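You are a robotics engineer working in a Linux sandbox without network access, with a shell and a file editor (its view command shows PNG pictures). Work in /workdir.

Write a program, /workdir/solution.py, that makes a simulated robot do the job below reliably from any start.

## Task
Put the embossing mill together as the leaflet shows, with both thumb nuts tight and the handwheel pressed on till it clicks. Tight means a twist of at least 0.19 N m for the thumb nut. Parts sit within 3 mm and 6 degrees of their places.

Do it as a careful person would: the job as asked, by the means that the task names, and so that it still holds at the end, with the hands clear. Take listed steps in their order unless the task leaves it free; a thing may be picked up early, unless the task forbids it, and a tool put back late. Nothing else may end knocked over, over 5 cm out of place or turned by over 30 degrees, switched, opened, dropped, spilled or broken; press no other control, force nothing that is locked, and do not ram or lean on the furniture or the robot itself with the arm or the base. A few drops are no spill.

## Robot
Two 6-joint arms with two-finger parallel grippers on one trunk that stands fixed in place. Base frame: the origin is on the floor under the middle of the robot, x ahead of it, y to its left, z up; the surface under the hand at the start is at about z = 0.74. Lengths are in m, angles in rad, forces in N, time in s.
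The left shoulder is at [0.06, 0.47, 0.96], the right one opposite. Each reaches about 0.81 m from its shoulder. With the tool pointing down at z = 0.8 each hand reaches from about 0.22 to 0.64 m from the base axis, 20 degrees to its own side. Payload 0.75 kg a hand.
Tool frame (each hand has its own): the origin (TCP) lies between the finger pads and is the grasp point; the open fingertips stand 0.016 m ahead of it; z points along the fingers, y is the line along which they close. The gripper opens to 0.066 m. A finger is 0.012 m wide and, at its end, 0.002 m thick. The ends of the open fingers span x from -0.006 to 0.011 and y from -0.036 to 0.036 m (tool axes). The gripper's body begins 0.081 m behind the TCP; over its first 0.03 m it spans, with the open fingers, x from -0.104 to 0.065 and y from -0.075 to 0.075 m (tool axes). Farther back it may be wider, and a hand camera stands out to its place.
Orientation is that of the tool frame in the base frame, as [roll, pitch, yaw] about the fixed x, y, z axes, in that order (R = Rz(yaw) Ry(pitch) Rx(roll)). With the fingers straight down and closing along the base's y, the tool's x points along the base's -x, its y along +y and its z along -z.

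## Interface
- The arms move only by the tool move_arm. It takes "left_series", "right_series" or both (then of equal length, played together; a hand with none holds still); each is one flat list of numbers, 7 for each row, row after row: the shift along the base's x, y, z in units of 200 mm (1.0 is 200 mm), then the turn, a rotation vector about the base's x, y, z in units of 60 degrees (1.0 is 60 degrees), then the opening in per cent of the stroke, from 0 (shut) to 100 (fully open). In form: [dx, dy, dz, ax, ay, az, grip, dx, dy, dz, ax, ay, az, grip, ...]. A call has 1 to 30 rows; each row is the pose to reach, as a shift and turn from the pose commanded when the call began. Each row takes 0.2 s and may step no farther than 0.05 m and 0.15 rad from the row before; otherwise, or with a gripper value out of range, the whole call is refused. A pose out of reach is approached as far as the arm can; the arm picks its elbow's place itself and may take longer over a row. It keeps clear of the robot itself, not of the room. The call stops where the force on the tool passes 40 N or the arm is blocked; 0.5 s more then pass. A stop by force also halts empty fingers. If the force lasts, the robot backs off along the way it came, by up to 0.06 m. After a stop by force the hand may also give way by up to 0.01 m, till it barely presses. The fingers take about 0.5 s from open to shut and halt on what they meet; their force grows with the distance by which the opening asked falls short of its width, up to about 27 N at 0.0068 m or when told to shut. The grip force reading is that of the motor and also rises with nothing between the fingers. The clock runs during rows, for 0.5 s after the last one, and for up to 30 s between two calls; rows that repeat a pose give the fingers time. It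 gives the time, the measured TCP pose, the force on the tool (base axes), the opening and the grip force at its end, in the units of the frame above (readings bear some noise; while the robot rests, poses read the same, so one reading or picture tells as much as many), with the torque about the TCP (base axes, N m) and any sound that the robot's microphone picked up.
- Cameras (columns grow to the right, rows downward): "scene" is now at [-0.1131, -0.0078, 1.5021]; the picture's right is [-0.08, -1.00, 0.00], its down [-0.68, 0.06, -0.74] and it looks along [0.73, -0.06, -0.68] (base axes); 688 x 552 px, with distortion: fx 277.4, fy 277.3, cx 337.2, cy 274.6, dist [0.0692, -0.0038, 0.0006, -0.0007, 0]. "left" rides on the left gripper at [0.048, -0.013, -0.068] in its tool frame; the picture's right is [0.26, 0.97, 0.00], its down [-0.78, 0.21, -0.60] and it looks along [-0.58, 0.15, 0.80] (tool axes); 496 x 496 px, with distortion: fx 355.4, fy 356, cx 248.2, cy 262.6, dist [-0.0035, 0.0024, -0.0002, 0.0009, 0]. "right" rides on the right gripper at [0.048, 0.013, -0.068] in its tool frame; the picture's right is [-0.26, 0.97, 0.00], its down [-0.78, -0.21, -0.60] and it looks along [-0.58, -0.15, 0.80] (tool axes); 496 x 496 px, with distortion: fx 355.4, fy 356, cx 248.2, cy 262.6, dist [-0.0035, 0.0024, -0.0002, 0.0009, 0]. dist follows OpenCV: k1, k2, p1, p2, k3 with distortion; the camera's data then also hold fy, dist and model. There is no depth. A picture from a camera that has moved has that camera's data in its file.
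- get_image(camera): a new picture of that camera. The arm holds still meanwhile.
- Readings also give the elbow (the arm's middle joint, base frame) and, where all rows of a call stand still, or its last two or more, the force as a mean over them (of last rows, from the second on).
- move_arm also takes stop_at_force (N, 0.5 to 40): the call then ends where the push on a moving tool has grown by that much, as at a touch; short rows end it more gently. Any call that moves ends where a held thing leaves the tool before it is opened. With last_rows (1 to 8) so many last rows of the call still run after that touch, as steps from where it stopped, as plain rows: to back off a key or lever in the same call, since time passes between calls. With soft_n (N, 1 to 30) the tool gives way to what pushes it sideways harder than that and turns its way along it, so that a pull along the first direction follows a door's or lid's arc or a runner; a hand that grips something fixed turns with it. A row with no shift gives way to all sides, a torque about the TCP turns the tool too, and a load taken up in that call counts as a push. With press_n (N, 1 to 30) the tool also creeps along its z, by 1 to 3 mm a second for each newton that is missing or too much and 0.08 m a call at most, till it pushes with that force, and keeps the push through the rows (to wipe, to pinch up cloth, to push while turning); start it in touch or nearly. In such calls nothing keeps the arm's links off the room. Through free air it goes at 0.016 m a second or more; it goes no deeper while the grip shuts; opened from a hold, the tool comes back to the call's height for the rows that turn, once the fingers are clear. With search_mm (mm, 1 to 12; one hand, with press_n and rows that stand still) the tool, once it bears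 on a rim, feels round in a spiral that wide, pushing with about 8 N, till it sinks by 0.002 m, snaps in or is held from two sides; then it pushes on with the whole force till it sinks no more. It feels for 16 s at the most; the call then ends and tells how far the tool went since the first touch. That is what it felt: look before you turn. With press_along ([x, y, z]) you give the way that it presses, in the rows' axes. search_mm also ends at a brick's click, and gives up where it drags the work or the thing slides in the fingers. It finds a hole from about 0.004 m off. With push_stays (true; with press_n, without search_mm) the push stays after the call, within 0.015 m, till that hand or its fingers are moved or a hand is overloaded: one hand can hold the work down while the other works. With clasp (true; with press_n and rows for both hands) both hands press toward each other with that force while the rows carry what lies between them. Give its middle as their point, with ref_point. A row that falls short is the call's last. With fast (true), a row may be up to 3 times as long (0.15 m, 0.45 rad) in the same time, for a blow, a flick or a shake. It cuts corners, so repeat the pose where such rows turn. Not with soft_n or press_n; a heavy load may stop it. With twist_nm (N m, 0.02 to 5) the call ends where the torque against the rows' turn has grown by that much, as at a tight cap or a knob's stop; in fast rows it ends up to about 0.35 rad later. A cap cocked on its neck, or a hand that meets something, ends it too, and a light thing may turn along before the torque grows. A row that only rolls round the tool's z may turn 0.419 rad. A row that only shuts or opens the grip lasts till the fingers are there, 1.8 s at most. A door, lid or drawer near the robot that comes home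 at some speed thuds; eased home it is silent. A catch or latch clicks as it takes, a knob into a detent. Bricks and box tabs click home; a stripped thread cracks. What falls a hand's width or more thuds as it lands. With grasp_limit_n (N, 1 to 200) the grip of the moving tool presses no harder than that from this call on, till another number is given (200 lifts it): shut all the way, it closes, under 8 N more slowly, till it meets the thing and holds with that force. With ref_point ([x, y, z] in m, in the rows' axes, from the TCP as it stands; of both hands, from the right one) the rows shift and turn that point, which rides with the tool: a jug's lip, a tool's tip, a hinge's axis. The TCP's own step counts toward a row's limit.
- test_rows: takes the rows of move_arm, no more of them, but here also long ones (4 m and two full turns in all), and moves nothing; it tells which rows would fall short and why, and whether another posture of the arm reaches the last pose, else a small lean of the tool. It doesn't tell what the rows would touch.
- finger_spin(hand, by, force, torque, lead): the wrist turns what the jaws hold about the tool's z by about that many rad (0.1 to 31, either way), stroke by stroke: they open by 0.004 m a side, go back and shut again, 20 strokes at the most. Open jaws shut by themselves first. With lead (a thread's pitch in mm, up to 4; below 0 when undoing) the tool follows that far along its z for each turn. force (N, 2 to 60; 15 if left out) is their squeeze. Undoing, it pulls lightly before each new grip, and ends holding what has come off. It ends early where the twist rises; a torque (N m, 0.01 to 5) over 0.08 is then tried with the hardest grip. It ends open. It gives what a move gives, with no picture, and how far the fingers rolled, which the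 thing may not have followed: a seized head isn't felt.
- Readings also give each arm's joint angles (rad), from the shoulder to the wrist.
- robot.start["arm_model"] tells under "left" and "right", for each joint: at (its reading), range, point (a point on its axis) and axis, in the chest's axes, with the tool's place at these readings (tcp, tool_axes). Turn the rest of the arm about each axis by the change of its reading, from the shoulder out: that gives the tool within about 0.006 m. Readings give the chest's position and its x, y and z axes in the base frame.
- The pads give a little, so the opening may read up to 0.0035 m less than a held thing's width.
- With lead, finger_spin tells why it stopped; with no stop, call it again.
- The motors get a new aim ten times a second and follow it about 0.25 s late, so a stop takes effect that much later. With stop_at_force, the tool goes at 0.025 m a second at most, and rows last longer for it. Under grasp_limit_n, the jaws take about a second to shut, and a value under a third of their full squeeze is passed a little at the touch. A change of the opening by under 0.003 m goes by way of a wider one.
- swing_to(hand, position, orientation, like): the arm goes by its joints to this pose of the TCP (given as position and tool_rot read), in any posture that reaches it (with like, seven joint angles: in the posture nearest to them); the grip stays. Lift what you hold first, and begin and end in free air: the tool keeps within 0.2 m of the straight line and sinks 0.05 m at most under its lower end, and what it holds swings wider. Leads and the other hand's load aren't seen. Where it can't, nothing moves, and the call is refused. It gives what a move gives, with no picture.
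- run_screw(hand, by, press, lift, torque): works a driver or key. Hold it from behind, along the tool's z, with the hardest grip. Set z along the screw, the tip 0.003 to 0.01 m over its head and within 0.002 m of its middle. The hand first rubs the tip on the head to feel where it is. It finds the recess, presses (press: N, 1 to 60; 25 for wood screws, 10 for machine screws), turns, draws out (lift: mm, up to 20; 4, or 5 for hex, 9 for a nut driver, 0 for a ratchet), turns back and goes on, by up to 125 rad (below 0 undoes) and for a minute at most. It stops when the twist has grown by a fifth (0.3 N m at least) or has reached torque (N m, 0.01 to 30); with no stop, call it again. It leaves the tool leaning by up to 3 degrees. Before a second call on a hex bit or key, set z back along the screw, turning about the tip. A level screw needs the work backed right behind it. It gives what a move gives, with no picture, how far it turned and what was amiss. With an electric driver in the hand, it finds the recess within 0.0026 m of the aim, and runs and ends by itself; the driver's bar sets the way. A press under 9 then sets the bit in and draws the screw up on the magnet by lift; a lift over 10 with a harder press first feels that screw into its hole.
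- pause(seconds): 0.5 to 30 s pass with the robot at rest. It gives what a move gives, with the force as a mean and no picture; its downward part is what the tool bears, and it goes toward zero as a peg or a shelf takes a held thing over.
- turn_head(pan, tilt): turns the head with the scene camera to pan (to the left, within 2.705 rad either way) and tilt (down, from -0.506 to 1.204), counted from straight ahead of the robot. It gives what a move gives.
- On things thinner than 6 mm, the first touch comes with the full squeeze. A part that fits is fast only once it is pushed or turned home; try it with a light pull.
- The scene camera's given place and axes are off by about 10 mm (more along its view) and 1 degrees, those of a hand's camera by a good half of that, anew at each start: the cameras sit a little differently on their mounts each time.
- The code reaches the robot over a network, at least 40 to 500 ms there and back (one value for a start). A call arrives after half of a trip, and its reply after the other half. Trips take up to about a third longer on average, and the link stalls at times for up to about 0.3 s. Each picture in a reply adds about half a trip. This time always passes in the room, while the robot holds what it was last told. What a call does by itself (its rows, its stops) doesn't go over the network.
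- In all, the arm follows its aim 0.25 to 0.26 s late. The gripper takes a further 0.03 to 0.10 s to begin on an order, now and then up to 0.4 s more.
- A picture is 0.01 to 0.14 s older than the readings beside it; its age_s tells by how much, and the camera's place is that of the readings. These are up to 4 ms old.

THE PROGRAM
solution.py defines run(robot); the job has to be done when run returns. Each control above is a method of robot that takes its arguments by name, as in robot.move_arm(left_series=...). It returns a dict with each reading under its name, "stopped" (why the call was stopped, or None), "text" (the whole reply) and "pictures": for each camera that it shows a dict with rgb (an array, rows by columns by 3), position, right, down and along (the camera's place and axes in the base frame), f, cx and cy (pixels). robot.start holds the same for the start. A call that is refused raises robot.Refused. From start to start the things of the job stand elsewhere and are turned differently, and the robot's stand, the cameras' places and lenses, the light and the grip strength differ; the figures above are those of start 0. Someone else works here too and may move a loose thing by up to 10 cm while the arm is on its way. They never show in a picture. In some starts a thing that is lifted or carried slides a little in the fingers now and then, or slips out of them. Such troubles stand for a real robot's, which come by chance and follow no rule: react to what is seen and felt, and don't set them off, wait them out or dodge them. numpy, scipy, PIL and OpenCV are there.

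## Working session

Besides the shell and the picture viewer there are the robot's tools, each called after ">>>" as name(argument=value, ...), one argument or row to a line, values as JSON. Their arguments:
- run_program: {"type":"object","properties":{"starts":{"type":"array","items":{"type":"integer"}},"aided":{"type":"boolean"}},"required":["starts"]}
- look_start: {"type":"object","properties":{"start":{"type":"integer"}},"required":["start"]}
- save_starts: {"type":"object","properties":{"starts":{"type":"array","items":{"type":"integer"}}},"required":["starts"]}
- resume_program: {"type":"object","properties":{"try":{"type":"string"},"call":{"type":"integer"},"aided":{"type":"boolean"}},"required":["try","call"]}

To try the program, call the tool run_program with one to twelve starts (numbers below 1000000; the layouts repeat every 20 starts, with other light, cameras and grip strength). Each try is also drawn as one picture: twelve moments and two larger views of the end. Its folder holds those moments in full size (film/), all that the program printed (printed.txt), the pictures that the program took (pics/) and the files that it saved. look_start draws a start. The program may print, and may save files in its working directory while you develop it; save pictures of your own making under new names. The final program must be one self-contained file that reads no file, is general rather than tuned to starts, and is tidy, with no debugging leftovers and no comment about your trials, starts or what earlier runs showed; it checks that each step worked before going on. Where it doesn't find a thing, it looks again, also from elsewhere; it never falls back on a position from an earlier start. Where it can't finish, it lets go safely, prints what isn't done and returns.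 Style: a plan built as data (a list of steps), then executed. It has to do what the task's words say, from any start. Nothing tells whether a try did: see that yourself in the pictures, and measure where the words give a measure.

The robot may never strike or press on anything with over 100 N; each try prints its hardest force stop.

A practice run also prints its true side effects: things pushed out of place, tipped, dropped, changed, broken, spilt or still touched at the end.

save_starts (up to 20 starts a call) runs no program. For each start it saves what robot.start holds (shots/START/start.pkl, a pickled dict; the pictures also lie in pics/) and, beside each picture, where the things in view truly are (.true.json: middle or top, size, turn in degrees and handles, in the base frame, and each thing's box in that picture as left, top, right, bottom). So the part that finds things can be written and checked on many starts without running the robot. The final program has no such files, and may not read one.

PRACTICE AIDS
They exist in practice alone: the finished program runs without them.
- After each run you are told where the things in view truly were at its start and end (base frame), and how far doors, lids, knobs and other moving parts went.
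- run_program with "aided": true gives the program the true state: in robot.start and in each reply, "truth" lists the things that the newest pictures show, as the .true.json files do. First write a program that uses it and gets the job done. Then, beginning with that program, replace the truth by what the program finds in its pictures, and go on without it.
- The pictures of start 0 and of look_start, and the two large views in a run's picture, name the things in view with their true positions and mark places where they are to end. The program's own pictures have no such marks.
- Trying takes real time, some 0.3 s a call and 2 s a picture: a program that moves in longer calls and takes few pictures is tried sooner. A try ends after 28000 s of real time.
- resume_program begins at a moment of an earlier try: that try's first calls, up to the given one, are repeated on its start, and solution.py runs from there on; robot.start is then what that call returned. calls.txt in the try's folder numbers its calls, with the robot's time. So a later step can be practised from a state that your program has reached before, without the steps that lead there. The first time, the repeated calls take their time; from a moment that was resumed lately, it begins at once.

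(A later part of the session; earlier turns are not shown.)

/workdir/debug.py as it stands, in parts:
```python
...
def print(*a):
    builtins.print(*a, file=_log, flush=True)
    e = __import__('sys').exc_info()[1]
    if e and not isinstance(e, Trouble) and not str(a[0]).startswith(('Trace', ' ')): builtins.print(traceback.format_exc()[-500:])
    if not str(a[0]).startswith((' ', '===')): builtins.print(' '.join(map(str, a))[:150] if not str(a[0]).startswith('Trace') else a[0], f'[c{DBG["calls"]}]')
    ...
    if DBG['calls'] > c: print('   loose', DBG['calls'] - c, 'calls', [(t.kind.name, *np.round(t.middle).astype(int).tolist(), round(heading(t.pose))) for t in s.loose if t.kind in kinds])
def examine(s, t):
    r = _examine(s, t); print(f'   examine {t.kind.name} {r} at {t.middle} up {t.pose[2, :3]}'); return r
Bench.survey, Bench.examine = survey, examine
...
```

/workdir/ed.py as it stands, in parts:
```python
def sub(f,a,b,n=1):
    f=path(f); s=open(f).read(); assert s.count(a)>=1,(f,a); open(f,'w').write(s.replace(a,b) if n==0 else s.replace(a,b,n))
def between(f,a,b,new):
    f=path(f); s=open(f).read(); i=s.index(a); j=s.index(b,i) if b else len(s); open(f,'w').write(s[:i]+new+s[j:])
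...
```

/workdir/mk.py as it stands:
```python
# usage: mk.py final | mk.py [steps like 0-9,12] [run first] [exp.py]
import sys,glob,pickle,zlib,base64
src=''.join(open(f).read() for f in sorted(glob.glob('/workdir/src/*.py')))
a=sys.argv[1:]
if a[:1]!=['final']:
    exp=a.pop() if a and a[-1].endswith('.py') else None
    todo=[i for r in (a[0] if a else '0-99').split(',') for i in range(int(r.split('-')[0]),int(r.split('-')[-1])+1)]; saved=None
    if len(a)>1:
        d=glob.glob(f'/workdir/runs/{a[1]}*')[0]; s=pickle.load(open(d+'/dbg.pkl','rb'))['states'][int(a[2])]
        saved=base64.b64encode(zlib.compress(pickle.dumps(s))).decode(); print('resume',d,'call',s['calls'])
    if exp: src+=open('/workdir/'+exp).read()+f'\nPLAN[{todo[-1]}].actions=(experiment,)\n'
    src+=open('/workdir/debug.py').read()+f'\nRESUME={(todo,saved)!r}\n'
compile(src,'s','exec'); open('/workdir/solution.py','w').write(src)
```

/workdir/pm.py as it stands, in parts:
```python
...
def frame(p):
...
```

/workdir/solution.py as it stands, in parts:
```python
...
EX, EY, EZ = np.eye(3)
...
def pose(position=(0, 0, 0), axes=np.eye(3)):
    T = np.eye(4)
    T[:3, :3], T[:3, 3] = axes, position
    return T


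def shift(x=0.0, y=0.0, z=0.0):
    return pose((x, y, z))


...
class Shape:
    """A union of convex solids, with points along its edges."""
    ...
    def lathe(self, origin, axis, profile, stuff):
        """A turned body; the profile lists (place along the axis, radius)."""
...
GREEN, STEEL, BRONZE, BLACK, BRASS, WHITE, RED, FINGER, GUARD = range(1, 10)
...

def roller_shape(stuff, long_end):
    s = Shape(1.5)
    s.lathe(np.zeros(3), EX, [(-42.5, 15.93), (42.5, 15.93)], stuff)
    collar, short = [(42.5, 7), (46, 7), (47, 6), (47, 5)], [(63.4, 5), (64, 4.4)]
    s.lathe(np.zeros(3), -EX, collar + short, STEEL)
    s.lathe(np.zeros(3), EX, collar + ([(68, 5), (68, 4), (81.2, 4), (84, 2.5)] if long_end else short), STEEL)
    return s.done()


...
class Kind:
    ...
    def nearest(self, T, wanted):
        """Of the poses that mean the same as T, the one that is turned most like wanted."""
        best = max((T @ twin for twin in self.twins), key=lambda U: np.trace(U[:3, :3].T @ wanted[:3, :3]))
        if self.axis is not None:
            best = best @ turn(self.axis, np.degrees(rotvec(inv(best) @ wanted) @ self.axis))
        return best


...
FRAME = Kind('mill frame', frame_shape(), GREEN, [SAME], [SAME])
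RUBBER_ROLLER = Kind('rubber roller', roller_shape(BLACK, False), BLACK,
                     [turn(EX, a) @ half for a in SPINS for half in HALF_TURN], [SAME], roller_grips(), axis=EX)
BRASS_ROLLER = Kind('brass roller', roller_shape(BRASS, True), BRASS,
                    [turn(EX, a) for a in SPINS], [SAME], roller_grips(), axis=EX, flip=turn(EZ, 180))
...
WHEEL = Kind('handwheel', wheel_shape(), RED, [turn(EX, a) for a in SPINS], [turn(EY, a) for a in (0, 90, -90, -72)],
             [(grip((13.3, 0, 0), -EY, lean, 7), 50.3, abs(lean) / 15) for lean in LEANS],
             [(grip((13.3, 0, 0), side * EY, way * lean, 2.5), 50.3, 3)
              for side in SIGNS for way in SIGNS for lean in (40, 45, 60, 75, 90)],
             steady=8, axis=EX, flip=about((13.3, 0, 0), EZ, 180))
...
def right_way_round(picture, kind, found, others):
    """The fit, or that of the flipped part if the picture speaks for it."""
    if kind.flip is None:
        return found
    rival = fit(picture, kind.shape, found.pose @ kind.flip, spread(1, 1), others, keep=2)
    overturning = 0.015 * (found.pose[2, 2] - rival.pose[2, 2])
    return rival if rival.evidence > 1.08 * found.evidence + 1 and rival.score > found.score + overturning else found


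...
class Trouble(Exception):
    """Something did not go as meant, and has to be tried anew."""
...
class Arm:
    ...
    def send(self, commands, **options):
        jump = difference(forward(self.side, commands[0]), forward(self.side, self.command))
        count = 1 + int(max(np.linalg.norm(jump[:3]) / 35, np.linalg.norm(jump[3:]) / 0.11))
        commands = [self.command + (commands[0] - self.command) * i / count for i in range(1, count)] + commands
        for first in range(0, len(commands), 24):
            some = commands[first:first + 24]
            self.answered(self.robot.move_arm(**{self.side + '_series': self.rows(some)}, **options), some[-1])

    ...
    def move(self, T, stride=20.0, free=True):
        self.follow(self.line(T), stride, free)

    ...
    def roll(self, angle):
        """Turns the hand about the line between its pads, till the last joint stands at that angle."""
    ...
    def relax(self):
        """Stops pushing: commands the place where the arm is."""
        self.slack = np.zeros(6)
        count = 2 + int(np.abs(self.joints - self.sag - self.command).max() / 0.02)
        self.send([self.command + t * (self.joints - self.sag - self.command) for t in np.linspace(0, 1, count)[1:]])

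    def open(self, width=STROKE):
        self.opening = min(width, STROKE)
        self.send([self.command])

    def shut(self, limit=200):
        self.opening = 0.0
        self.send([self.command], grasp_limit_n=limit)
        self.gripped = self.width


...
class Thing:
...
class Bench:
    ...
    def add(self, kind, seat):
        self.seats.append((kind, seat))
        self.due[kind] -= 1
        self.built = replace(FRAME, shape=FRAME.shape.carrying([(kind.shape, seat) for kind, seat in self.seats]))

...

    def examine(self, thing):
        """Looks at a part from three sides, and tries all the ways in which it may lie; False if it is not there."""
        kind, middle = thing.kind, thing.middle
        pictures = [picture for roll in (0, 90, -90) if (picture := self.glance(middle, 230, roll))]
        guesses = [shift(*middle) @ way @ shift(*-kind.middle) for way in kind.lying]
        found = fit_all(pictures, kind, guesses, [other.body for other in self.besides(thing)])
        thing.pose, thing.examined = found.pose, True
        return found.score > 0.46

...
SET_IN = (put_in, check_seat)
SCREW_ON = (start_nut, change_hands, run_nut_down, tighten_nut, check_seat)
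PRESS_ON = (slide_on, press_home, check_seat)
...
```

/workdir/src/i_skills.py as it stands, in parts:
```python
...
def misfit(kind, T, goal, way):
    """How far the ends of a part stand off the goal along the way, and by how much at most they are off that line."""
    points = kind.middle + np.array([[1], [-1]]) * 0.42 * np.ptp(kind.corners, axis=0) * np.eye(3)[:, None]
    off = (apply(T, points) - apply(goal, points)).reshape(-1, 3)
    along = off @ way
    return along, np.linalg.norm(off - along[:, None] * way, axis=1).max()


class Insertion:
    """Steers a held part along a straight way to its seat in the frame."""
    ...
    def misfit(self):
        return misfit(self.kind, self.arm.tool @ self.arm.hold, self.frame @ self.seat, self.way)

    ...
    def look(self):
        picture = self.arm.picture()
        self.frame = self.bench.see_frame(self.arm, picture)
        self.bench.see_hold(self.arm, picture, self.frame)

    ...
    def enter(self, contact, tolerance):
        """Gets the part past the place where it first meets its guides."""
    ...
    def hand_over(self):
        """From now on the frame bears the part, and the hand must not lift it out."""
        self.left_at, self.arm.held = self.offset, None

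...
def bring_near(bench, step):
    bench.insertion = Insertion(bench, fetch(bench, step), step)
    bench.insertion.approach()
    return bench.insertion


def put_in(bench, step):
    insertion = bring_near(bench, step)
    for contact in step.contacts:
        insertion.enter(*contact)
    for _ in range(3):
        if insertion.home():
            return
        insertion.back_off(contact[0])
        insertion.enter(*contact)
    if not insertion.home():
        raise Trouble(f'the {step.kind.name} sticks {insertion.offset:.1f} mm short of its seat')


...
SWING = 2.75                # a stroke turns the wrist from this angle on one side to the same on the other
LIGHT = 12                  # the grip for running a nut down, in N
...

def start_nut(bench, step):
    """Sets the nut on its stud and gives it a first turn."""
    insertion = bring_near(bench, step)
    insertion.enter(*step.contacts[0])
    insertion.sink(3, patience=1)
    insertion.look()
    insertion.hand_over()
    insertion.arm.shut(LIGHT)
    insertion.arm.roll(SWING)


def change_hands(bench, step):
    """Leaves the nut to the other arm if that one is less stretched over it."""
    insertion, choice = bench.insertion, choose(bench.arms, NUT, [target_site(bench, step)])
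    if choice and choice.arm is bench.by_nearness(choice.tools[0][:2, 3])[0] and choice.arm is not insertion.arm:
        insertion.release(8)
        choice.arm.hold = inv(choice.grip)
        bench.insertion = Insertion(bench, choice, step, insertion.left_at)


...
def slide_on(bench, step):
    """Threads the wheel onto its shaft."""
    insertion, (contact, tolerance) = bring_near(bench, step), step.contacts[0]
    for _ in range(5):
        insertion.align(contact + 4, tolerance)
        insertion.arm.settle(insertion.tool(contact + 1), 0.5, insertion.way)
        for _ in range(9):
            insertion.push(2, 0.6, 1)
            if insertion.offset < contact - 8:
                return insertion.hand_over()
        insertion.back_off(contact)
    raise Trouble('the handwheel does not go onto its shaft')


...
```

```bash
cd /workdir; cp -r src src_037; cat ed.py; cat > p2.py <<'E'
from ed import *
sub('c','''def roller_shape(stuff, long_end):
    s = Shape(1.5)
    s.lathe(np.zeros(3), EX, [(-42.5, 15.93), (42.5, 15.93)], stuff)''','''def roller_shape(stuff, radius, long_end):
    s = Shape(1.5)
    s.lathe(np.zeros(3), EX, [(-42.5, radius), (42.5, radius)], stuff)''')
sub('c',"roller_shape(BLACK, False)","roller_shape(BLACK, 15.93, False)")
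sub('c',"roller_shape(BRASS, True)","roller_shape(BRASS, 16.1, True)")
sub('e','''    """The fit, or that of the flipped part if the picture speaks for it."""''','''    """The fit, or that of the flipped part if the picture speaks for it; it takes more to believe it upside down."""''')
sub('e','''    overturning = 0.015 * (found.pose[2, 2] - rival.pose[2, 2])
    return rival if rival.evidence > 1.08 * found.evidence + 1 and rival.score > found.score + overturning else found''',
'''    margin = 0.045 * (found.pose[2, 2] - rival.pose[2, 2]) - 0.06
    return rival if rival.evidence > 1.08 * found.evidence + 1 and rival.score > found.score + margin else found''')
sub('h','''    def examine(self, thing):
        """Looks at a part from three sides, and tries all the ways in which it may lie; False if it is not there."""''',
'''    def examine(self, thing, guesses=()):
        """Looks at a part from three sides and tries the guesses, or all ways to lie; False if it is not there."""''')
sub('h',"        guesses = [shift(*middle) @ way @","        guesses = guesses or [shift(*middle) @ way @")
sub('i','''def put_in(bench, step):
    insertion = bring_near(bench, step)
''','''def fell_in(bench, step):
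    """Whether the part has left the fingers on its way in and is now on its guides; if it lies askew, it is noted."""
    insertion = bench.insertion
    if not insertion or insertion.step is not step or insertion.arm.held or insertion.left_at is not None:
        return False
    goal, way = bench.frame.pose @ insertion.seat, insertion.way
    thing, bench.insertion = Thing(step.kind, goal), None
    if bench.examine(thing, [shift(*offset * way) @ goal for offset in range(0, step.contacts[0][0] + 4, 8)]):
        along, aside = misfit(step.kind, step.kind.nearest(thing.pose, goal), goal, way)
        if aside < 5:
            bench.insertion, insertion.left_at = insertion, max(along.mean(), 0)
        else:
            bench.loose.insert(0, thing)
    return bench.insertion is insertion


def put_in(bench, step):
    if fell_in(bench, step):
        return
    insertion = bring_near(bench, step)
''')
between('i','def start_nut(','def change_hands(','''def set_nut_on(bench, step):
    if fell_in(bench, step):
        return
    insertion = bring_near(bench, step)
    insertion.enter(*step.contacts[0])
    insertion.sink(3, patience=1)
    insertion.look()
    insertion.hand_over()


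def start_thread(bench, step):
    """Gives the nut a first turn, if the fingers are still on it."""
    arm = bench.insertion.arm
    if arm.opening == 0:
        arm.shut(LIGHT)
        arm.roll(SWING)


''')
sub('i','''    """Threads the wheel onto its shaft."""
''','''    """Threads the wheel onto its shaft."""
    if fell_in(bench, step):
        return
''')
sub('i','''        for _ in range(9):
            insertion.push(2, 0.6, 1)''','''        for _ in range(11):
            insertion.push(2, 0.6, 1)''')
sub('j',"(start_nut, change_hands,","(set_nut_on, start_thread, change_hands,")
E
python3 p2.py; sed -n '/^def set_nut_on/,/^def regrip/p' src/i_skills.py
cat > e23.py <<'E'

_carry0, _dropped, _sink0, _push0 = carry_out, set(), Insertion.sink, Insertion.push
def _drop(s, lift):
    arm = s.arm; _dropped.add(id(s.step))
    print('INJECT at', s.offset)
    arm.relax(); arm.open(arm.width + 8); arm.move(shift(z=lift) @ arm.tool, stride=8, free=False)
    arm.opening = 0.0; arm.send([arm.command])
    raise Trouble('INJECTED slip')
def sink(s, depth, patience):
    if id(s.step) not in _dropped: _drop(s, 40)
    _sink0(s, depth, patience)
def push(s, *a, **k):
    _push0(s, *a, **k)
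    if s.kind is WHEEL and s.offset < 9 and id(s.step) not in _dropped: _drop(s, 50)
Insertion.sink, Insertion.push = sink, push
def carry_out(bench, step):
    if step.kind:
        goal, way = bench.frame.pose @ step.seat, bench.frame.pose[:3, :3] @ step.way
        thing = Thing(step.kind, goal)
        r = bench.examine(thing, [shift(*offset * way) @ goal for offset in range(0, step.contacts[0][0] + 4, 8)])
        along, aside = misfit(step.kind, step.kind.nearest(thing.pose, goal), goal, way)
        print(f'ABSENT {step.title} {r} along {along.mean():.1f} aside {aside:.1f}')
    return _carry0(bench, step)
def experiment(bench, step):
    for action in PRESS_ON: action(bench, step)
E
sed -i 's/^def examine(s, t):/def examine(s, t, *a):/; s/r = _examine(s, t);/r = _examine(s, t, *a);/' debug.py
python3 mk.py 0-14 e23.py && sed -i 's/^PLAN\[14\].actions=(experiment,)$//' solution.py; tail -3 solution.py | cut -c1-100
```

```text
def sub(f,a,b,n=1):
    f=path(f); s=open(f).read(); assert s.count(a)>=1,(f,a); open(f,'w').write(s.replace(a,b) if n==0 else s.replace(a,b,n))
def between(f,a,b,new):
    f=path(f); s=open(f).read(); i=s.index(a); j=s.index(b,i) if b else len(s); open(f,'w').write(s[:i]+new+s[j:])
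def path(f):
    import glob
    return glob.glob(f'/workdir/src/{f}_*.py')[0] if len(f)==1 else '/workdir/'+f
def set_nut_on(bench, step):
    if fell_in(bench, step):
        return
    insertion = bring_near(bench, step)
    insertion.enter(*step.contacts[0])
    insertion.sink(3, patience=1)
    insertion.look()
    insertion.hand_over()


def start_thread(bench, step):
    """Gives the nut a first turn, if the fingers are still on it."""
    arm = bench.insertion.arm
    if arm.opening == 0:
        arm.shut(LIGHT)
        arm.roll(SWING)


def change_hands(bench, step):
    """Leaves the nut to the other arm if that one is less stretched over it."""
    insertion, choice = bench.insertion, choose(bench.arms, NUT, [target_site(bench, step)])
    if choice and choice.arm is bench.by_nearness(choice.tools[0][:2, 3])[0] and choice.arm is not insertion.arm:
        insertion.release(8)
        choice.arm.hold = inv(choice.grip)
        bench.insertion = Insertion(bench, choice, step, insertion.left_at)


def regrip_nut(insertion, angle):
    print(f'END {DBG["calls"]} calls, {len(DBG["pics"])} pictures, {time.time() - DBG["t0"]:.0f} s r

RESUME=([0, 1, 2, 3, 4, 5, 6, 7, 8, 9, 10, 11, 12, 13, 14], None)
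```

>>> run_program(
  starts=[3,26,12,9],
)

```text
start 3: the program ran to its end; ended at 1637 s after 875 calls; force stops 3, the hardest at 66 N; side effects: em nut is still touched; picture: runs/038_start3/film.png
truly, at the start (base frame, m): mill frame middle [0.584, -0.071, 0.797], turned -80.0 degrees; rubber roller middle [0.672, 0.2, 0.764], turned 180.0 degrees; brass roller middle [0.602, 0.19, 0.764], turned 180.0 degrees; bronze bearing middle [0.502, -0.224, 0.762], turned -90.0 degrees; pressure block middle [0.502, -0.339, 0.76], turned -90.0 degrees; clamp bar middle [0.587, -0.229, 0.758], turned -90.0 degrees; feed table middle [0.505, 0.255, 0.758], turned -90.0 degrees; bronze bearing middle [0.502, -0.281, 0.762], turned -90.0 degrees; pressure block middle [0.502, -0.396, 0.76], turned -90.0 degrees; clamp bar middle [0.587, -0.284, 0.758], turned -90.0 degrees; feed table middle [0.505, 0.145, 0.758], turned -90.0 degrees; thumb nut middle [0.672, -0.231, 0.755], turned 90.0 degrees; thumb nut middle [0.672, -0.293, 0.755], turned 90.0 degrees; handwheel middle [0.626, -0.38, 0.774], turned 0.0 degrees; roller board middle [0.58, 0.2, 0.747], turned -90.0 degrees; bearing board middle [0.587, -0.309, 0.749], turned -90.0 degrees
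truly, at the end (base frame, m): mill frame middle [0.323, -0.019, 0.797], turned -59.0 degrees; rubber roller middle [0.323, -0.018, 0.78], turned 31.0 degrees; brass roller middle [0.329, -0.027, 0.812], turned -148.0 degrees; pressure block middle [0.294, 0.028, 0.824], turned 121.0 degrees; clamp bar middle [0.352, -0.065, 0.84], turned 122.0 degrees; feed table middle [0.502, 0.256, 0.758], turned -90.0 degrees; bronze bearing middle [0.295, 0.028, 0.799], turned 122.0 degrees; pressure block middle [0.352, -0.066, 0.824], turned -59.0 degrees; clamp bar middle [0.295, 0.028, 0.84], turned 122.0 degrees; feed table middle [0.502, 0.146, 0.758], turned -90.0 degrees; thumb nut middle [0.677, -0.199, 0.85], turned 64.0 degrees; thumb nut middle [0.313, 0.04, 0.852], turned 47.0 degrees; handwheel middle [0.634, -0.38, 0.774], turned 179.0 degrees; bearing board middle [0.594, -0.308, 0.749], turned -91.0 degrees; leaflet middle [0.847, -0.107, 0.873], turned -88.0 degrees; roller board middle [0.577, 0.201, 0.747], turned -90.0 degrees
t found no way there; nothing moved [c865]
.from_matrix(T[:3, :3]).as_euler('xyz').tolist()), command)
                                      ^^^^^^^^^^^^^^^^^^^^^^^^^^^^^^^^^^^^^^^^^^^^^^^^^^^^^^^^^^^^^^^^^^^^^
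  File "solution.py", line 2154, in f
    out = getattr(s._r, name)(**kw); DBG['calls'] += 1
           ~~~~~~~~~~~~^^
Refused: it found no way there; nothing moved

thumb nut by the handwheel: it found no way there; nothing moved [c866]
.from_matrix(T[:3, :3]).as_euler('xyz').tolist()), command)
                                      ^^^^^^^^^^^^^^^^^^^^^^^^^^^^^^^^^^^^^^^^^^^^^^^^^^^^^^^^^^^^^^^^^^^^^
  File "solution.py", line 2154, in f
    out = getattr(s._r, name)(**kw); DBG['calls'] += 1
           ~~~~~~~~~~~~^^
Refused: it found no way there; nothing moved

thumb nut by the handwheel: it found no way there; nothing moved [c867]
.from_matrix(T[:3, :3]).as_euler('xyz').tolist()), command)
                                      ^^^^^^^^^^^^^^^^^^^^^^^^^^^^^^^^^^^^^^^^^^^^^^^^^^^^^^^^^^^^^^^^^^^^^
  File "solution.py", line 2154, in f
    out = getattr(s._r, name)(**kw); DBG['calls'] += 1
           ~~~~~~~~~~~~^^
Refused: it found no way there; nothing moved

withdrawing the right hand: it found no way there; nothing moved [c868]
.from_matrix(T[:3, :3]).as_euler('xyz').tolist()), command)
                                      ^^^^^^^^^^^^^^^^^^^^^^^^^^^^^^^^^^^^^^^^^^^^^^^^^^^^^^^^^^^^^^^^^^^^^
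  File "solution.py", line 2154, in f
    out = getattr(s._r, name)(**kw); DBG['calls'] += 1
           ~~~~~~~~~~~~^^
Refused: it found no way there; nothing moved

withdrawing the right hand: it found no way there; nothing moved [c869]
Not done: thumb nut by the handwheel; feed table by the studs; feed table by the dowels; handwheel [c869]
END 869 calls, 168 pictures, 1180 s real, 196 s cpu [c869]

start 26: the program ran to its end; ended at 3085 s after 1437 calls; force stops 0; side effects: none; picture: runs/038_start26/film.png
truly, at the start (base frame, m): mill frame middle [0.586, -0.079, 0.797], turned -94.0 degrees; rubber roller middle [0.672, 0.2, 0.764], turned 180.0 degrees; brass roller middle [0.602, 0.19, 0.764], turned 180.0 degrees; bronze bearing middle [0.495, -0.225, 0.762], turned -90.0 degrees; pressure block middle [0.495, -0.34, 0.76], turned -90.0 degrees; clamp bar middle [0.58, -0.23, 0.758], turned -90.0 degrees; feed table middle [0.505, 0.255, 0.758], turned -90.0 degrees; bronze bearing middle [0.495, -0.282, 0.762], turned -90.0 degrees; pressure block middle [0.495, -0.397, 0.76], turned -90.0 degrees; clamp bar middle [0.58, -0.285, 0.758], turned -90.0 degrees; feed table middle [0.505, 0.145, 0.758], turned -90.0 degrees; thumb nut middle [0.665, -0.232, 0.755], turned 90.0 degrees; thumb nut middle [0.665, -0.294, 0.755], turned 90.0 degrees; handwheel middle [0.619, -0.381, 0.774], turned 0.0 degrees; bearing board middle [0.58, -0.31, 0.749], turned -90.0 degrees
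truly, at the end (base frame, m): mill frame middle [0.313, -0.011, 0.797], turned -54.0 degrees; rubber roller middle [0.313, -0.011, 0.78], turned 36.0 degrees; brass roller middle [0.319, -0.02, 0.812], turned -144.0 degrees; bronze bearing middle [0.345, -0.056, 0.799], turned -54.0 degrees; pressure block middle [0.28, 0.033, 0.824], turned 126.0 degrees; clamp bar middle [0.345, -0.056, 0.84], turned 125.0 degrees; feed table middle [0.353, 0.018, 0.791], turned -54.0 degrees; bronze bearing middle [0.281, 0.034, 0.799], turned 126.0 degrees; pressure block middle [0.345, -0.057, 0.824], turned -54.0 degrees; clamp bar middle [0.281, 0.034, 0.84], turned 125.0 degrees; feed table middle [0.272, -0.04, 0.791], turned -54.0 degrees; thumb nut middle [0.363, -0.043, 0.852], turned -140.0 degrees; thumb nut middle [0.299, 0.046, 0.852], turned -36.0 degrees; handwheel middle [0.361, -0.078, 0.812], turned 70.0 degrees; bearing board middle [0.579, -0.31, 0.749], turned -90.0 degrees; roller board middle [0.577, 0.201, 0.747], turned -90.0 degrees
ABSENT rubber roller False along 28.5 aside 22.5 [c114]
INJECT at 1.636828353054921 [c161]
rubber roller: INJECTED slip [c165]
ABSENT bearing far from the handwheel False along -1.6 aside 3.1 [c189]
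INJECT at 45.36111026895492 [c217]
bearing far from the handwheel: INJECTED slip [c221]
ABSENT bearing by the handwheel False along 23.5 aside 5.7 [c249]
INJECT at 42.779432271749045 [c282]
bearing by the handwheel: INJECTED slip [c286]
ABSENT brass roller False along 23.0 aside 10.5 [c308]
INJECT at 0.6045045683320078 [c342]
brass roller: INJECTED slip [c346]
ABSENT pressure block far from the handwheel False along 22.6 aside 4.3 [c370]
INJECT at 18.728425815721724 [c410]
pressure block far from the handwheel: INJECTED slip [c414]
ABSENT pressure block by the handwheel False along 13.9 aside 9.4 [c442]
INJECT at 16.461849851018954 [c474]
pressure block by the handwheel: INJECTED slip [c478]
ABSENT clamp bar far from the handwheel False along -6.4 aside 2.0 [c501]
INJECT at 12.860658444404102 [c535]
clamp bar far from the handwheel: INJECTED slip [c539]
ABSENT clamp bar by the handwheel False along -7.7 aside 0.9 [c567]
INJECT at 13.74950081408295 [c609]
clamp bar by the handwheel: INJECTED slip [c613]
ABSENT thumb nut far from the handwheel False along -0.4 aside 3.5 [c636]
INJECT at 8.035221501511911 [c696]
thumb nut far from the handwheel: INJECTED slip [c700]
ABSENT thumb nut by the handwheel False along 14.8 aside 15.9 [c822]
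INJECT at 7.639727055964687 [c886]
thumb nut by the handwheel: INJECTED slip [c890]
ABSENT feed table by the studs False along 7.6 aside 20.4 [c1037]
INJECT at 0.7455248828031179 [c1192]
feed table by the studs: INJECTED slip [c1196]
ABSENT feed table by the dowels False along 15.4 aside 18.5 [c1222]
INJECT at 2.81634908656191 [c1258]
feed table by the dowels: INJECTED slip [c1262]
ABSENT handwheel False along -20.4 aside 7.9 [c1351]
INJECT at 8.937912674983433 [c1386]
handwheel: INJECTED slip [c1390]
The mill is put together. [c1437]
END 1437 calls, 243 pictures, 2295 s real, 232 s cpu [c1437]

start 12: the program ran to its end; ended at 2527 s after 1527 calls; force stops 0; side effects: none; picture: runs/038_start12/film.png
truly, at the start (base frame, m): mill frame middle [0.557, -0.056, 0.797], turned -88.0 degrees; rubber roller middle [0.675, 0.193, 0.764], turned 179.0 degrees; brass roller middle [0.605, 0.184, 0.764], turned 179.0 degrees; bronze bearing middle [0.495, -0.225, 0.762], turned -90.0 degrees; pressure block middle [0.495, -0.34, 0.76], turned -90.0 degrees; clamp bar middle [0.58, -0.23, 0.758], turned -90.0 degrees; feed table middle [0.509, 0.25, 0.758], turned -91.0 degrees; bronze bearing middle [0.495, -0.282, 0.762], turned -90.0 degrees; pressure block middle [0.495, -0.397, 0.76], turned -90.0 degrees; clamp bar middle [0.58, -0.285, 0.758], turned -90.0 degrees; feed table middle [0.507, 0.141, 0.758], turned -91.0 degrees; thumb nut middle [0.665, -0.232, 0.755], turned 90.0 degrees; thumb nut middle [0.665, -0.294, 0.755], turned 90.0 degrees; handwheel middle [0.619, -0.381, 0.774], turned 0.0 degrees; bearing board middle [0.58, -0.31, 0.749], turned -90.0 degrees
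truly, at the end (base frame, m): mill frame middle [0.322, -0.016, 0.797], turned -62.0 degrees; rubber roller middle [0.322, -0.016, 0.78], turned 28.0 degrees; brass roller middle [0.327, -0.024, 0.812], turned -152.0 degrees; bronze bearing middle [0.296, 0.033, 0.799], turned 118.0 degrees; pressure block middle [0.296, 0.033, 0.824], turned 118.0 degrees; clamp bar middle [0.348, -0.065, 0.84], turned -62.0 degrees; feed table middle [0.366, 0.007, 0.791], turned -61.0 degrees; bronze bearing middle [0.348, -0.065, 0.799], turned -62.0 degrees; pressure block middle [0.348, -0.065, 0.824], turned 118.0 degrees; clamp bar middle [0.296, 0.032, 0.84], turned 117.0 degrees; feed table middle [0.278, -0.04, 0.791], turned -62.0 degrees; thumb nut middle [0.367, -0.055, 0.852], turned -144.0 degrees; thumb nut middle [0.316, 0.043, 0.852], turned 5.0 degrees; handwheel middle [0.36, -0.086, 0.812], turned 28.0 degrees; bearing board middle [0.577, -0.312, 0.749], turned -90.0 degrees; roller board middle [0.583, 0.194, 0.747], turned -91.0 degrees
ABSENT rubber roller False along 29.7 aside 23.6 [c110]
INJECT at 2.2725902112073677 [c177]
rubber roller: INJECTED slip [c181]
ABSENT bearing far from the handwheel False along 11.8 aside 16.7 [c205]
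INJECT at 46.487917970918545 [c239]
bearing far from the handwheel: INJECTED slip [c243]
ABSENT bearing by the handwheel False along 25.6 aside 4.7 [c271]
INJECT at 43.550152243192656 [c296]
bearing by the handwheel: INJECTED slip [c300]
ABSENT brass roller False along 22.4 aside 21.6 [c322]
INJECT at 0.2675965108971091 [c374]
brass roller: INJECTED slip [c378]
ABSENT pressure block far from the handwheel False along 17.1 aside 3.1 [c402]
INJECT at 17.056350387688298 [c449]
pressure block far from the handwheel: INJECTED slip [c453]
ABSENT pressure block by the handwheel False along 13.5 aside 11.2 [c481]
INJECT at 16.376366214466923 [c512]
pressure block by the handwheel: INJECTED slip [c516]
ABSENT clamp bar far from the handwheel False along -9.1 aside 0.6 [c543]
INJECT at 14.87351455138819 [c590]
clamp bar far from the handwheel: INJECTED slip [c594]
ABSENT clamp bar by the handwheel False along -8.9 aside 2.7 [c622]
clamp bar by the handwheel: the clamp bar has slid too far in the fingers [c643]
INJECT at 13.07622496399351 [c696]
clamp bar by the handwheel: INJECTED slip [c700]
ABSENT thumb nut far from the handwheel False along 24.7 aside 11.3 [c723]
INJECT at 7.055906626548256 [c787]
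thumb nut far from the handwheel: INJECTED slip [c791]
ABSENT thumb nut by the handwheel False along -11.7 aside 4.1 [c949]
INJECT at 6.900811610197143 [c1018]
thumb nut by the handwheel: INJECTED slip [c1022]
ABSENT feed table by the studs False along 2.0 aside 19.4 [c1138]
INJECT at 2.1533627999122364 [c1258]
feed table by the studs: INJECTED slip [c1262]
ABSENT feed table by the dowels False along -10.1 aside 17.8 [c1288]
INJECT at 2.593678188250306 [c1335]
feed table by the dowels: INJECTED slip [c1339]
ABSENT handwheel False along -8.1 aside 11.0 [c1367]
INJECT at 7.33747504071292 [c1458]
handwheel: INJECTED slip [c1462]
handwheel: the handwheel has not clicked [c1499]
The mill is put together. [c1527]
END 1527 calls, 255 pictures, 2024 s real, 255 s cpu [c1527]

start 9: the program ran to its end; ended at 2635 s after 1423 calls; force stops 0; side effects: none; picture: runs/038_start9/film.png
truly, at the start (base frame, m): mill frame middle [0.589, -0.038, 0.797], turned -91.0 degrees; rubber roller middle [0.677, 0.228, 0.764], turned 179.0 degrees; brass roller middle [0.607, 0.22, 0.764], turned 179.0 degrees; bronze bearing middle [0.495, -0.225, 0.762], turned -90.0 degrees; pressure block middle [0.495, -0.34, 0.76], turned -90.0 degrees; clamp bar middle [0.58, -0.23, 0.758], turned -90.0 degrees; feed table middle [0.511, 0.286, 0.758], turned -91.0 degrees; bronze bearing middle [0.495, -0.282, 0.762], turned -90.0 degrees; pressure block middle [0.495, -0.397, 0.76], turned -90.0 degrees; clamp bar middle [0.58, -0.285, 0.758], turned -90.0 degrees; feed table middle [0.509, 0.176, 0.758], turned -91.0 degrees; thumb nut middle [0.665, -0.232, 0.755], turned 90.0 degrees; thumb nut middle [0.665, -0.294, 0.755], turned 90.0 degrees; handwheel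 middle [0.619, -0.381, 0.774], turned 0.0 degrees; bearing board middle [0.58, -0.31, 0.749], turned -90.0 degrees; roller board middle [0.585, 0.23, 0.747], turned -91.0 degrees
truly, at the end (base frame, m): mill frame middle [0.329, -0.01, 0.797], turned -64.0 degrees; rubber roller middle [0.328, -0.011, 0.78], turned -154.0 degrees; brass roller middle [0.334, -0.018, 0.812], turned -154.0 degrees; bronze bearing middle [0.304, 0.039, 0.799], turned 116.0 degrees; pressure block middle [0.304, 0.039, 0.824], turned 116.0 degrees; clamp bar middle [0.353, -0.059, 0.84], turned 116.0 degrees; feed table middle [0.373, 0.012, 0.791], turned -63.0 degrees; bronze bearing middle [0.353, -0.06, 0.799], turned -64.0 degrees; pressure block middle [0.353, -0.059, 0.824], turned 116.0 degrees; clamp bar middle [0.305, 0.039, 0.84], turned 116.0 degrees; feed table middle [0.284, -0.032, 0.791], turned -63.0 degrees; thumb nut middle [0.373, -0.05, 0.852], turned -128.0 degrees; thumb nut middle [0.324, 0.049, 0.852], turned -16.0 degrees; handwheel middle [0.365, -0.081, 0.812], turned -154.0 degrees; bearing board middle [0.576, -0.311, 0.749], turned -90.0 degrees; roller board middle [0.581, 0.231, 0.747], turned -91.0 degrees
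ABSENT rubber roller False along 34.7 aside 17.2 [c138]
INJECT at 3.1912990645231116 [c194]
rubber roller: INJECTED slip [c198]
rubber roller: the rubber roller stands 5.3 mm off its seat [c215]
ABSENT bearing far from the handwheel False along -3.9 aside 9.1 [c275]
INJECT at 46.017214648126014 [c303]
bearing far from the handwheel: INJECTED slip [c307]
ABSENT bearing by the handwheel False along -11.3 aside 4.1 [c335]
INJECT at 46.417729461838654 [c366]
bearing by the handwheel: INJECTED slip [c370]
ABSENT brass roller False along 24.1 aside 20.4 [c392]
INJECT at 1.1332964092283726 [c435]
brass roller: INJECTED slip [c439]
ABSENT pressure block far from the handwheel True along -23.3 aside 2.5 [c463]
INJECT at 18.301075191950638 [c499]
pressure block far from the handwheel: INJECTED slip [c503]
ABSENT pressure block by the handwheel False along -5.4 aside 1.9 [c531]
INJECT at 19.398508589279214 [c561]
pressure block by the handwheel: INJECTED slip [c565]
ABSENT clamp bar far from the handwheel False along -8.7 aside 2.4 [c592]
INJECT at 12.589636869818166 [c633]
clamp bar far from the handwheel: INJECTED slip [c637]
ABSENT clamp bar by the handwheel False along -9.8 aside 1.2 [c665]
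INJECT at 14.940027555001713 [c700]
clamp bar by the handwheel: INJECTED slip [c704]
ABSENT thumb nut far from the handwheel False along -1.8 aside 3.6 [c731]
INJECT at 7.54885023282518 [c825]
thumb nut far from the handwheel: INJECTED slip [c829]
thumb nut far from the handwheel: the thumb nut goes no farther, 3.9 mm above its bar [c878]
ABSENT thumb nut by the handwheel False along 10.0 aside 15.1 [c966]
INJECT at 8.02145656276557 [c1020]
thumb nut by the handwheel: INJECTED slip [c1024]
ABSENT feed table by the studs False along -3.3 aside 11.3 [c1148]
INJECT at 2.929567324367012 [c1190]
feed table by the studs: INJECTED slip [c1194]
ABSENT feed table by the dowels False along -19.7 aside 6.9 [c1220]
INJECT at 0.7308488670538438 [c1320]
feed table by the dowels: INJECTED slip [c1324]
ABSENT handwheel False along -11.8 aside 8.6 [c1352]
INJECT at 7.809732381558439 [c1380]
handwheel: INJECTED slip [c1384]
The mill is put together. [c1423]
END 1423 calls, 246 pictures, 1993 s real, 247 s cpu [c1423]
```

```bash
cd /workdir; sed -n '/=== step 11/,$p' runs/038_start3/log.txt | grep -v "^  File\|^    [a-z_]* = \|\^^^\|~~~" | cut -c1-200 | head -120
```

```text
=== step 11 thumb nut by the handwheel: call 813, t 1339.8, 1077 s real, 174 s cpu
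      mv l c814 err [-0.38 -1.23  4.63 -0.49 -0.88  0.08] F [3.2, -2.3, -0.6] w 65.9
      mv r c815 err [ 12.86   2.69 -53.8   -0.85  -0.64  -0.3 ] F [-3.3, -5.9, -0.6] w 35.2
  P156 right call 816 tool [342.3  -80.57 941.47] w 35.2
      mv r c817 err [ 22.    24.5  -37.02  -9.04  -7.68  -2.03] F [-3.4, -4.2, -0.5] w 35.2
  P157 right call 818 tool [430.87 -78.09 958.26] w 35.2
      mv r c820 err [  3.87 -20.01   2.22  10.77   2.77  -6.43] F [3.4, 5.7, 1.0] w 35.2
  P158 right call 821 tool [337.28 -43.92 998.95] w 35.2
   fit_all 0.20
   examine thumb nut False at [380.49 -55.62 837.92] up [ 0.03 -0.01  1.  ]
ABSENT thumb nut by the handwheel False along -13.6 aside 3.1
 pick thumb nut at [ 681.75 -237.37  754.01] by right cost 5.8 grip [  0.   -10.98  18.75] leans [35, 35]
      mv r c823 err [-77.93 -11.74  12.76 -10.95   0.81 -10.45] F [1.6, 0.3, 2.0] w 66.0
  P159 right call 824 tool [ 574.67 -283.89  827.17] w 66.0
    fit thumb nut 0.00 e-inf d[0. 0. 0. 0. 0. 0.] sd[4.  4.  4.  0.7 0.7 4.8]
    fit thumb nut 0.00 e-inf d[0. 0. 0. 0. 0. 0.] sd[10.  10.  10.   0.7  0.7 12. ]
    fit thumb nut 0.00 e-inf d[0. 0. 0. 0. 0. 0.] sd[6.05 6.05 6.   6.   6.   7.2 ]
   reply move_arm ['right hand out of reach, approached as far as the arm can: row 8 (row 8: the arm is stretched; short by 0.002 m and 0.07 rad)'] None
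      mv r c826 err [ 39.47  57.76 -27.5   18.44  16.76  -8.73] F [1.1, -0.6, 2.0] w 66.0
  P160 right call 827 tool [ 591.86 -193.3   927.73] w 66.0
      mv r c828 err [-116.07  -69.29   10.46    2.89    4.02   17.11] F [1.9, 1.4, 1.3] w 66.0
      mv l c829 err [1.9  1.64 1.83 0.03 0.05 0.16] F [-2.4, 5.3, -1.8] w 65.9
  P161 left call 830 tool [260.66  80.49 974.21] w 65.9
      mv l c831 err [ 0.09 -0.86  6.09 -0.26 -0.76 -0.22] F [2.8, -1.8, 1.1] w 65.9
      mv r c832 err [ -81.68   21.85 -120.69    5.06    1.95    2.93] F [-4.4, -2.6, 1.9] w 66.0
  P162 right call 833 tool [ 499.32 -208.57  774.18] w 66.0
   reply move_arm ['right hand out of reach, approached as far as the arm can: row 16 (row 16: joint 2 at its end (1 is at the shoulder); short by 0.009 m and 0.07 rad)'] None
      mv r c834 err [ 12.61  55.4  -30.72   0.22   0.63 -29.43] F [-2.3, -1.7, 0.5] w 66.0
  P163 right call 835 tool [ 637.47 -229.96  867.57] w 66.0
      mv r c837 err [-44.47  -9.01   9.68   0.39  -9.15  -1.63] F [6.3, 4.1, -0.6] w 66.0
  P164 right call 838 tool [ 568.71 -190.4   914.59] w 66.0
   fit_all 0.65
   examine thumb nut True at [ 680.24 -235.03  758.7 ] up [-0.03 -0.02  1.  ]
   loose 14 calls [('thumb nut', 680, -235, 759, -1)]
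 pick thumb nut at [ 680.24 -235.03  758.7 ] by right cost 5.6 grip [ 0.    5.41 22.65] leans [33, 35]
      mv r c840 err [-38.56  -1.36  11.66   7.82   6.23   6.47] F [0.8, 0.9, 3.0] w 66.0
  P165 right call 841 tool [ 603.9  -234.73  835.85] w 66.0
    fit thumb nut 0.74 e50 d[-1.36 -1.56  0.5   0.05 -0.13  0.04] sd[1.42 0.24 1.01 0.66 0.63 4.78]
      mv r c842 err [-23.56   3.99 -18.11   2.41   1.39   5.22] F [-4.6, -2.8, 2.3] w 66.0
  P166 right call 843 tool [ 637.15 -231.76  776.43] w 66.0
    fit thumb nut 0.58 e30 d[-0.59 -1.   -0.53  0.04 -0.27  0.02] sd[0.98 0.27 0.35 0.63 0.58 1.8 ]
      mv r c845 err [ 2.06 -4.96 -0.59 -0.63 -3.54  0.13] F [-6.5, -3.3, 1.7] w 31.8
      mv r c846 err [ 2.49 -5.98  1.14 -1.59 -0.67 -1.77] F [-7.3, -2.9, 1.8] w 32.2
      mv r c847 err [ 4.18 -0.78  4.73  0.04 -0.1  -0.87] F [-3.7, -2.1, 0.0] w 32.1
      mv r c848 err [1.95 1.73 0.68 0.18 0.21 0.65] F [5.0, 3.7, -1.7] w 32.1
      mv r c849 err [-9.76 -2.13 -5.13  0.17  0.29  0.02] F [2.5, 1.4, 0.2] w 32.1
      mv r c850 err [-3.63 -3.75 -2.59 -0.49  0.   -0.38] F [-7.7, -4.7, 2.1] w 32.1
      mv r c851 err [ 0.8  -1.86 -0.13 -0.31 -0.15 -0.51] F [-5.9, -4.2, 1.5] w 32.1
   shut 23.8 33.1
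      mv r c853 err [ 9.19  2.07  4.15 -0.05 -0.39 -0.37] F [-3.9, -3.0, -0.8] w 23.8
   reply move_arm ['right hand out of reach, approached as far as the arm can: row 4 (row 4: joint 2 at its end (1 is at the shoulder); short by 0.01 m and 0.0 rad)'] None
      mv r c854 err [39.    4.88 10.06 -1.15 -3.68 -1.53] F [0.4, -0.5, 1.8] w 23.2
  P167 right call 855 tool [ 722.31 -231.71  912.95] w 23.2
    fit thumb nut 0.57 e23 d[ 0.03  0.06 -0.27  0.19 -0.26  0.02] sd[0.51 0.25 0.19 0.81 0.68 1.2 ]
    fit thumb nut 0.71 e34 d[ 1.37 -0.05 -0.67  0.59 -1.76  0.12] sd[0.75 0.26 0.24 0.75 0.63 1.2 ]
      mv r c856 err [-53.22 -53.81  85.62  -2.75  -1.69   5.68] F [1.1, 0.5, 1.4] w 23.2
thumb nut by the handwheel: the right hand bears on something
   reply move_arm ["right hand out of reach, approached as far as the arm can: row 2 (row 2: the arm would meet the robot's body; short by 0.027 m and 0.035 rad)"] None
      mv contact r c858 err [ -17.25  -13.14 -134.43    0.6     0.54   -2.56] F [5.8, 3.2, -5.9] w 22.4
   reply swing_to [] stopped (right hand): the force on the tool passed its limit at 51 N (the readings are from after the stop); the commanded pose is now the measured one
thumb nut by the handwheel: the right arm was stopped: stopped (right hand): the force on the tool passed its limit at 51 N (the readings are from after the stop); the commanded pose is now the measur
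      mv contact r c860 err [ 82.87  46.7  -29.58  -4.15  -7.82   4.23] F [0.0, 0.0, -3.6] w 22.4
   reply swing_to [] stopped (right hand): the force on the tool passed its limit at 66 N (the readings are from after the stop); the commanded pose is now the measured one
thumb nut by the handwheel: the right arm was stopped: stopped (right hand): the force on the tool passed its limit at 66 N (the readings are from after the stop); the commanded pose is now the measur
      mv contact r c862 err [ 90.8   37.32 -27.19  -5.02  -7.51   4.34] F [1.0, 0.4, -3.8] w 22.1
   reply swing_to [] stopped (right hand): the force on the tool passed its limit at 51 N (the readings are from after the stop); the commanded pose is now the measured one
thumb nut by the handwheel: the right arm was stopped: stopped (right hand): the force on the tool passed its limit at 51 N (the readings are from after the stop); the commanded pose is now the measur
      mv contact r c864 err [92.26 30.37 -9.34 -3.95 -7.53  2.91] F [-6.0, -5.8, -0.3] w 22.3
thumb nut by the handwheel: it found no way there; nothing moved
   reply move_arm ['right hand out of reach, approached as far as the arm can: row 3 (row 3: joint 2 at its end (1 is at the shoulder); short by 0.005 m and 0.0 rad)'] None
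      mv contact r c865 err [ 88.93  14.38 -42.08  -3.81  -7.79   6.88] F [-5.6, -4.6, 0.3] w 22.3
thumb nut by the handwheel: it found no way there; nothing moved
   reply move_arm ['right hand out of reach, approached as far as the arm can: row 1 (row 1: joint 2 at its end (1 is at the shoulder); short by 0.027 m and 0.052 rad)'] None
      mv contact r c866 err [ 11.76   5.   -51.09  -0.4   -0.19   1.06] F [4.8, 3.7, 0.3] w 22.3
thumb nut by the handwheel: it found no way there; nothing moved
      mv contact r c867 err [ 10.28   5.55 -56.21  -0.22   0.43   1.25] F [-4.9, -4.6, -0.6] w 22.3
thumb nut by the handwheel: it found no way there; nothing moved
      mv contact r c868 err [ 12.18   8.25 -49.46   0.56  -0.17   1.25] F [-3.3, -2.1, 0.2] w 22.3
withdrawing the right hand: it found no way there; nothing moved
      mv contact r c869 err [ 10.3    7.43 -53.74   0.5    0.16   1.1 ] F [-7.1, -4.9, -0.4] w 22.3
withdrawing the right hand: it found no way there; nothing moved
Not done: thumb nut by the handwheel; feed table by the studs; feed table by the dowels; handwheel
END 869 calls, 168 pictures, 1180 s real, 196 s cpu
```

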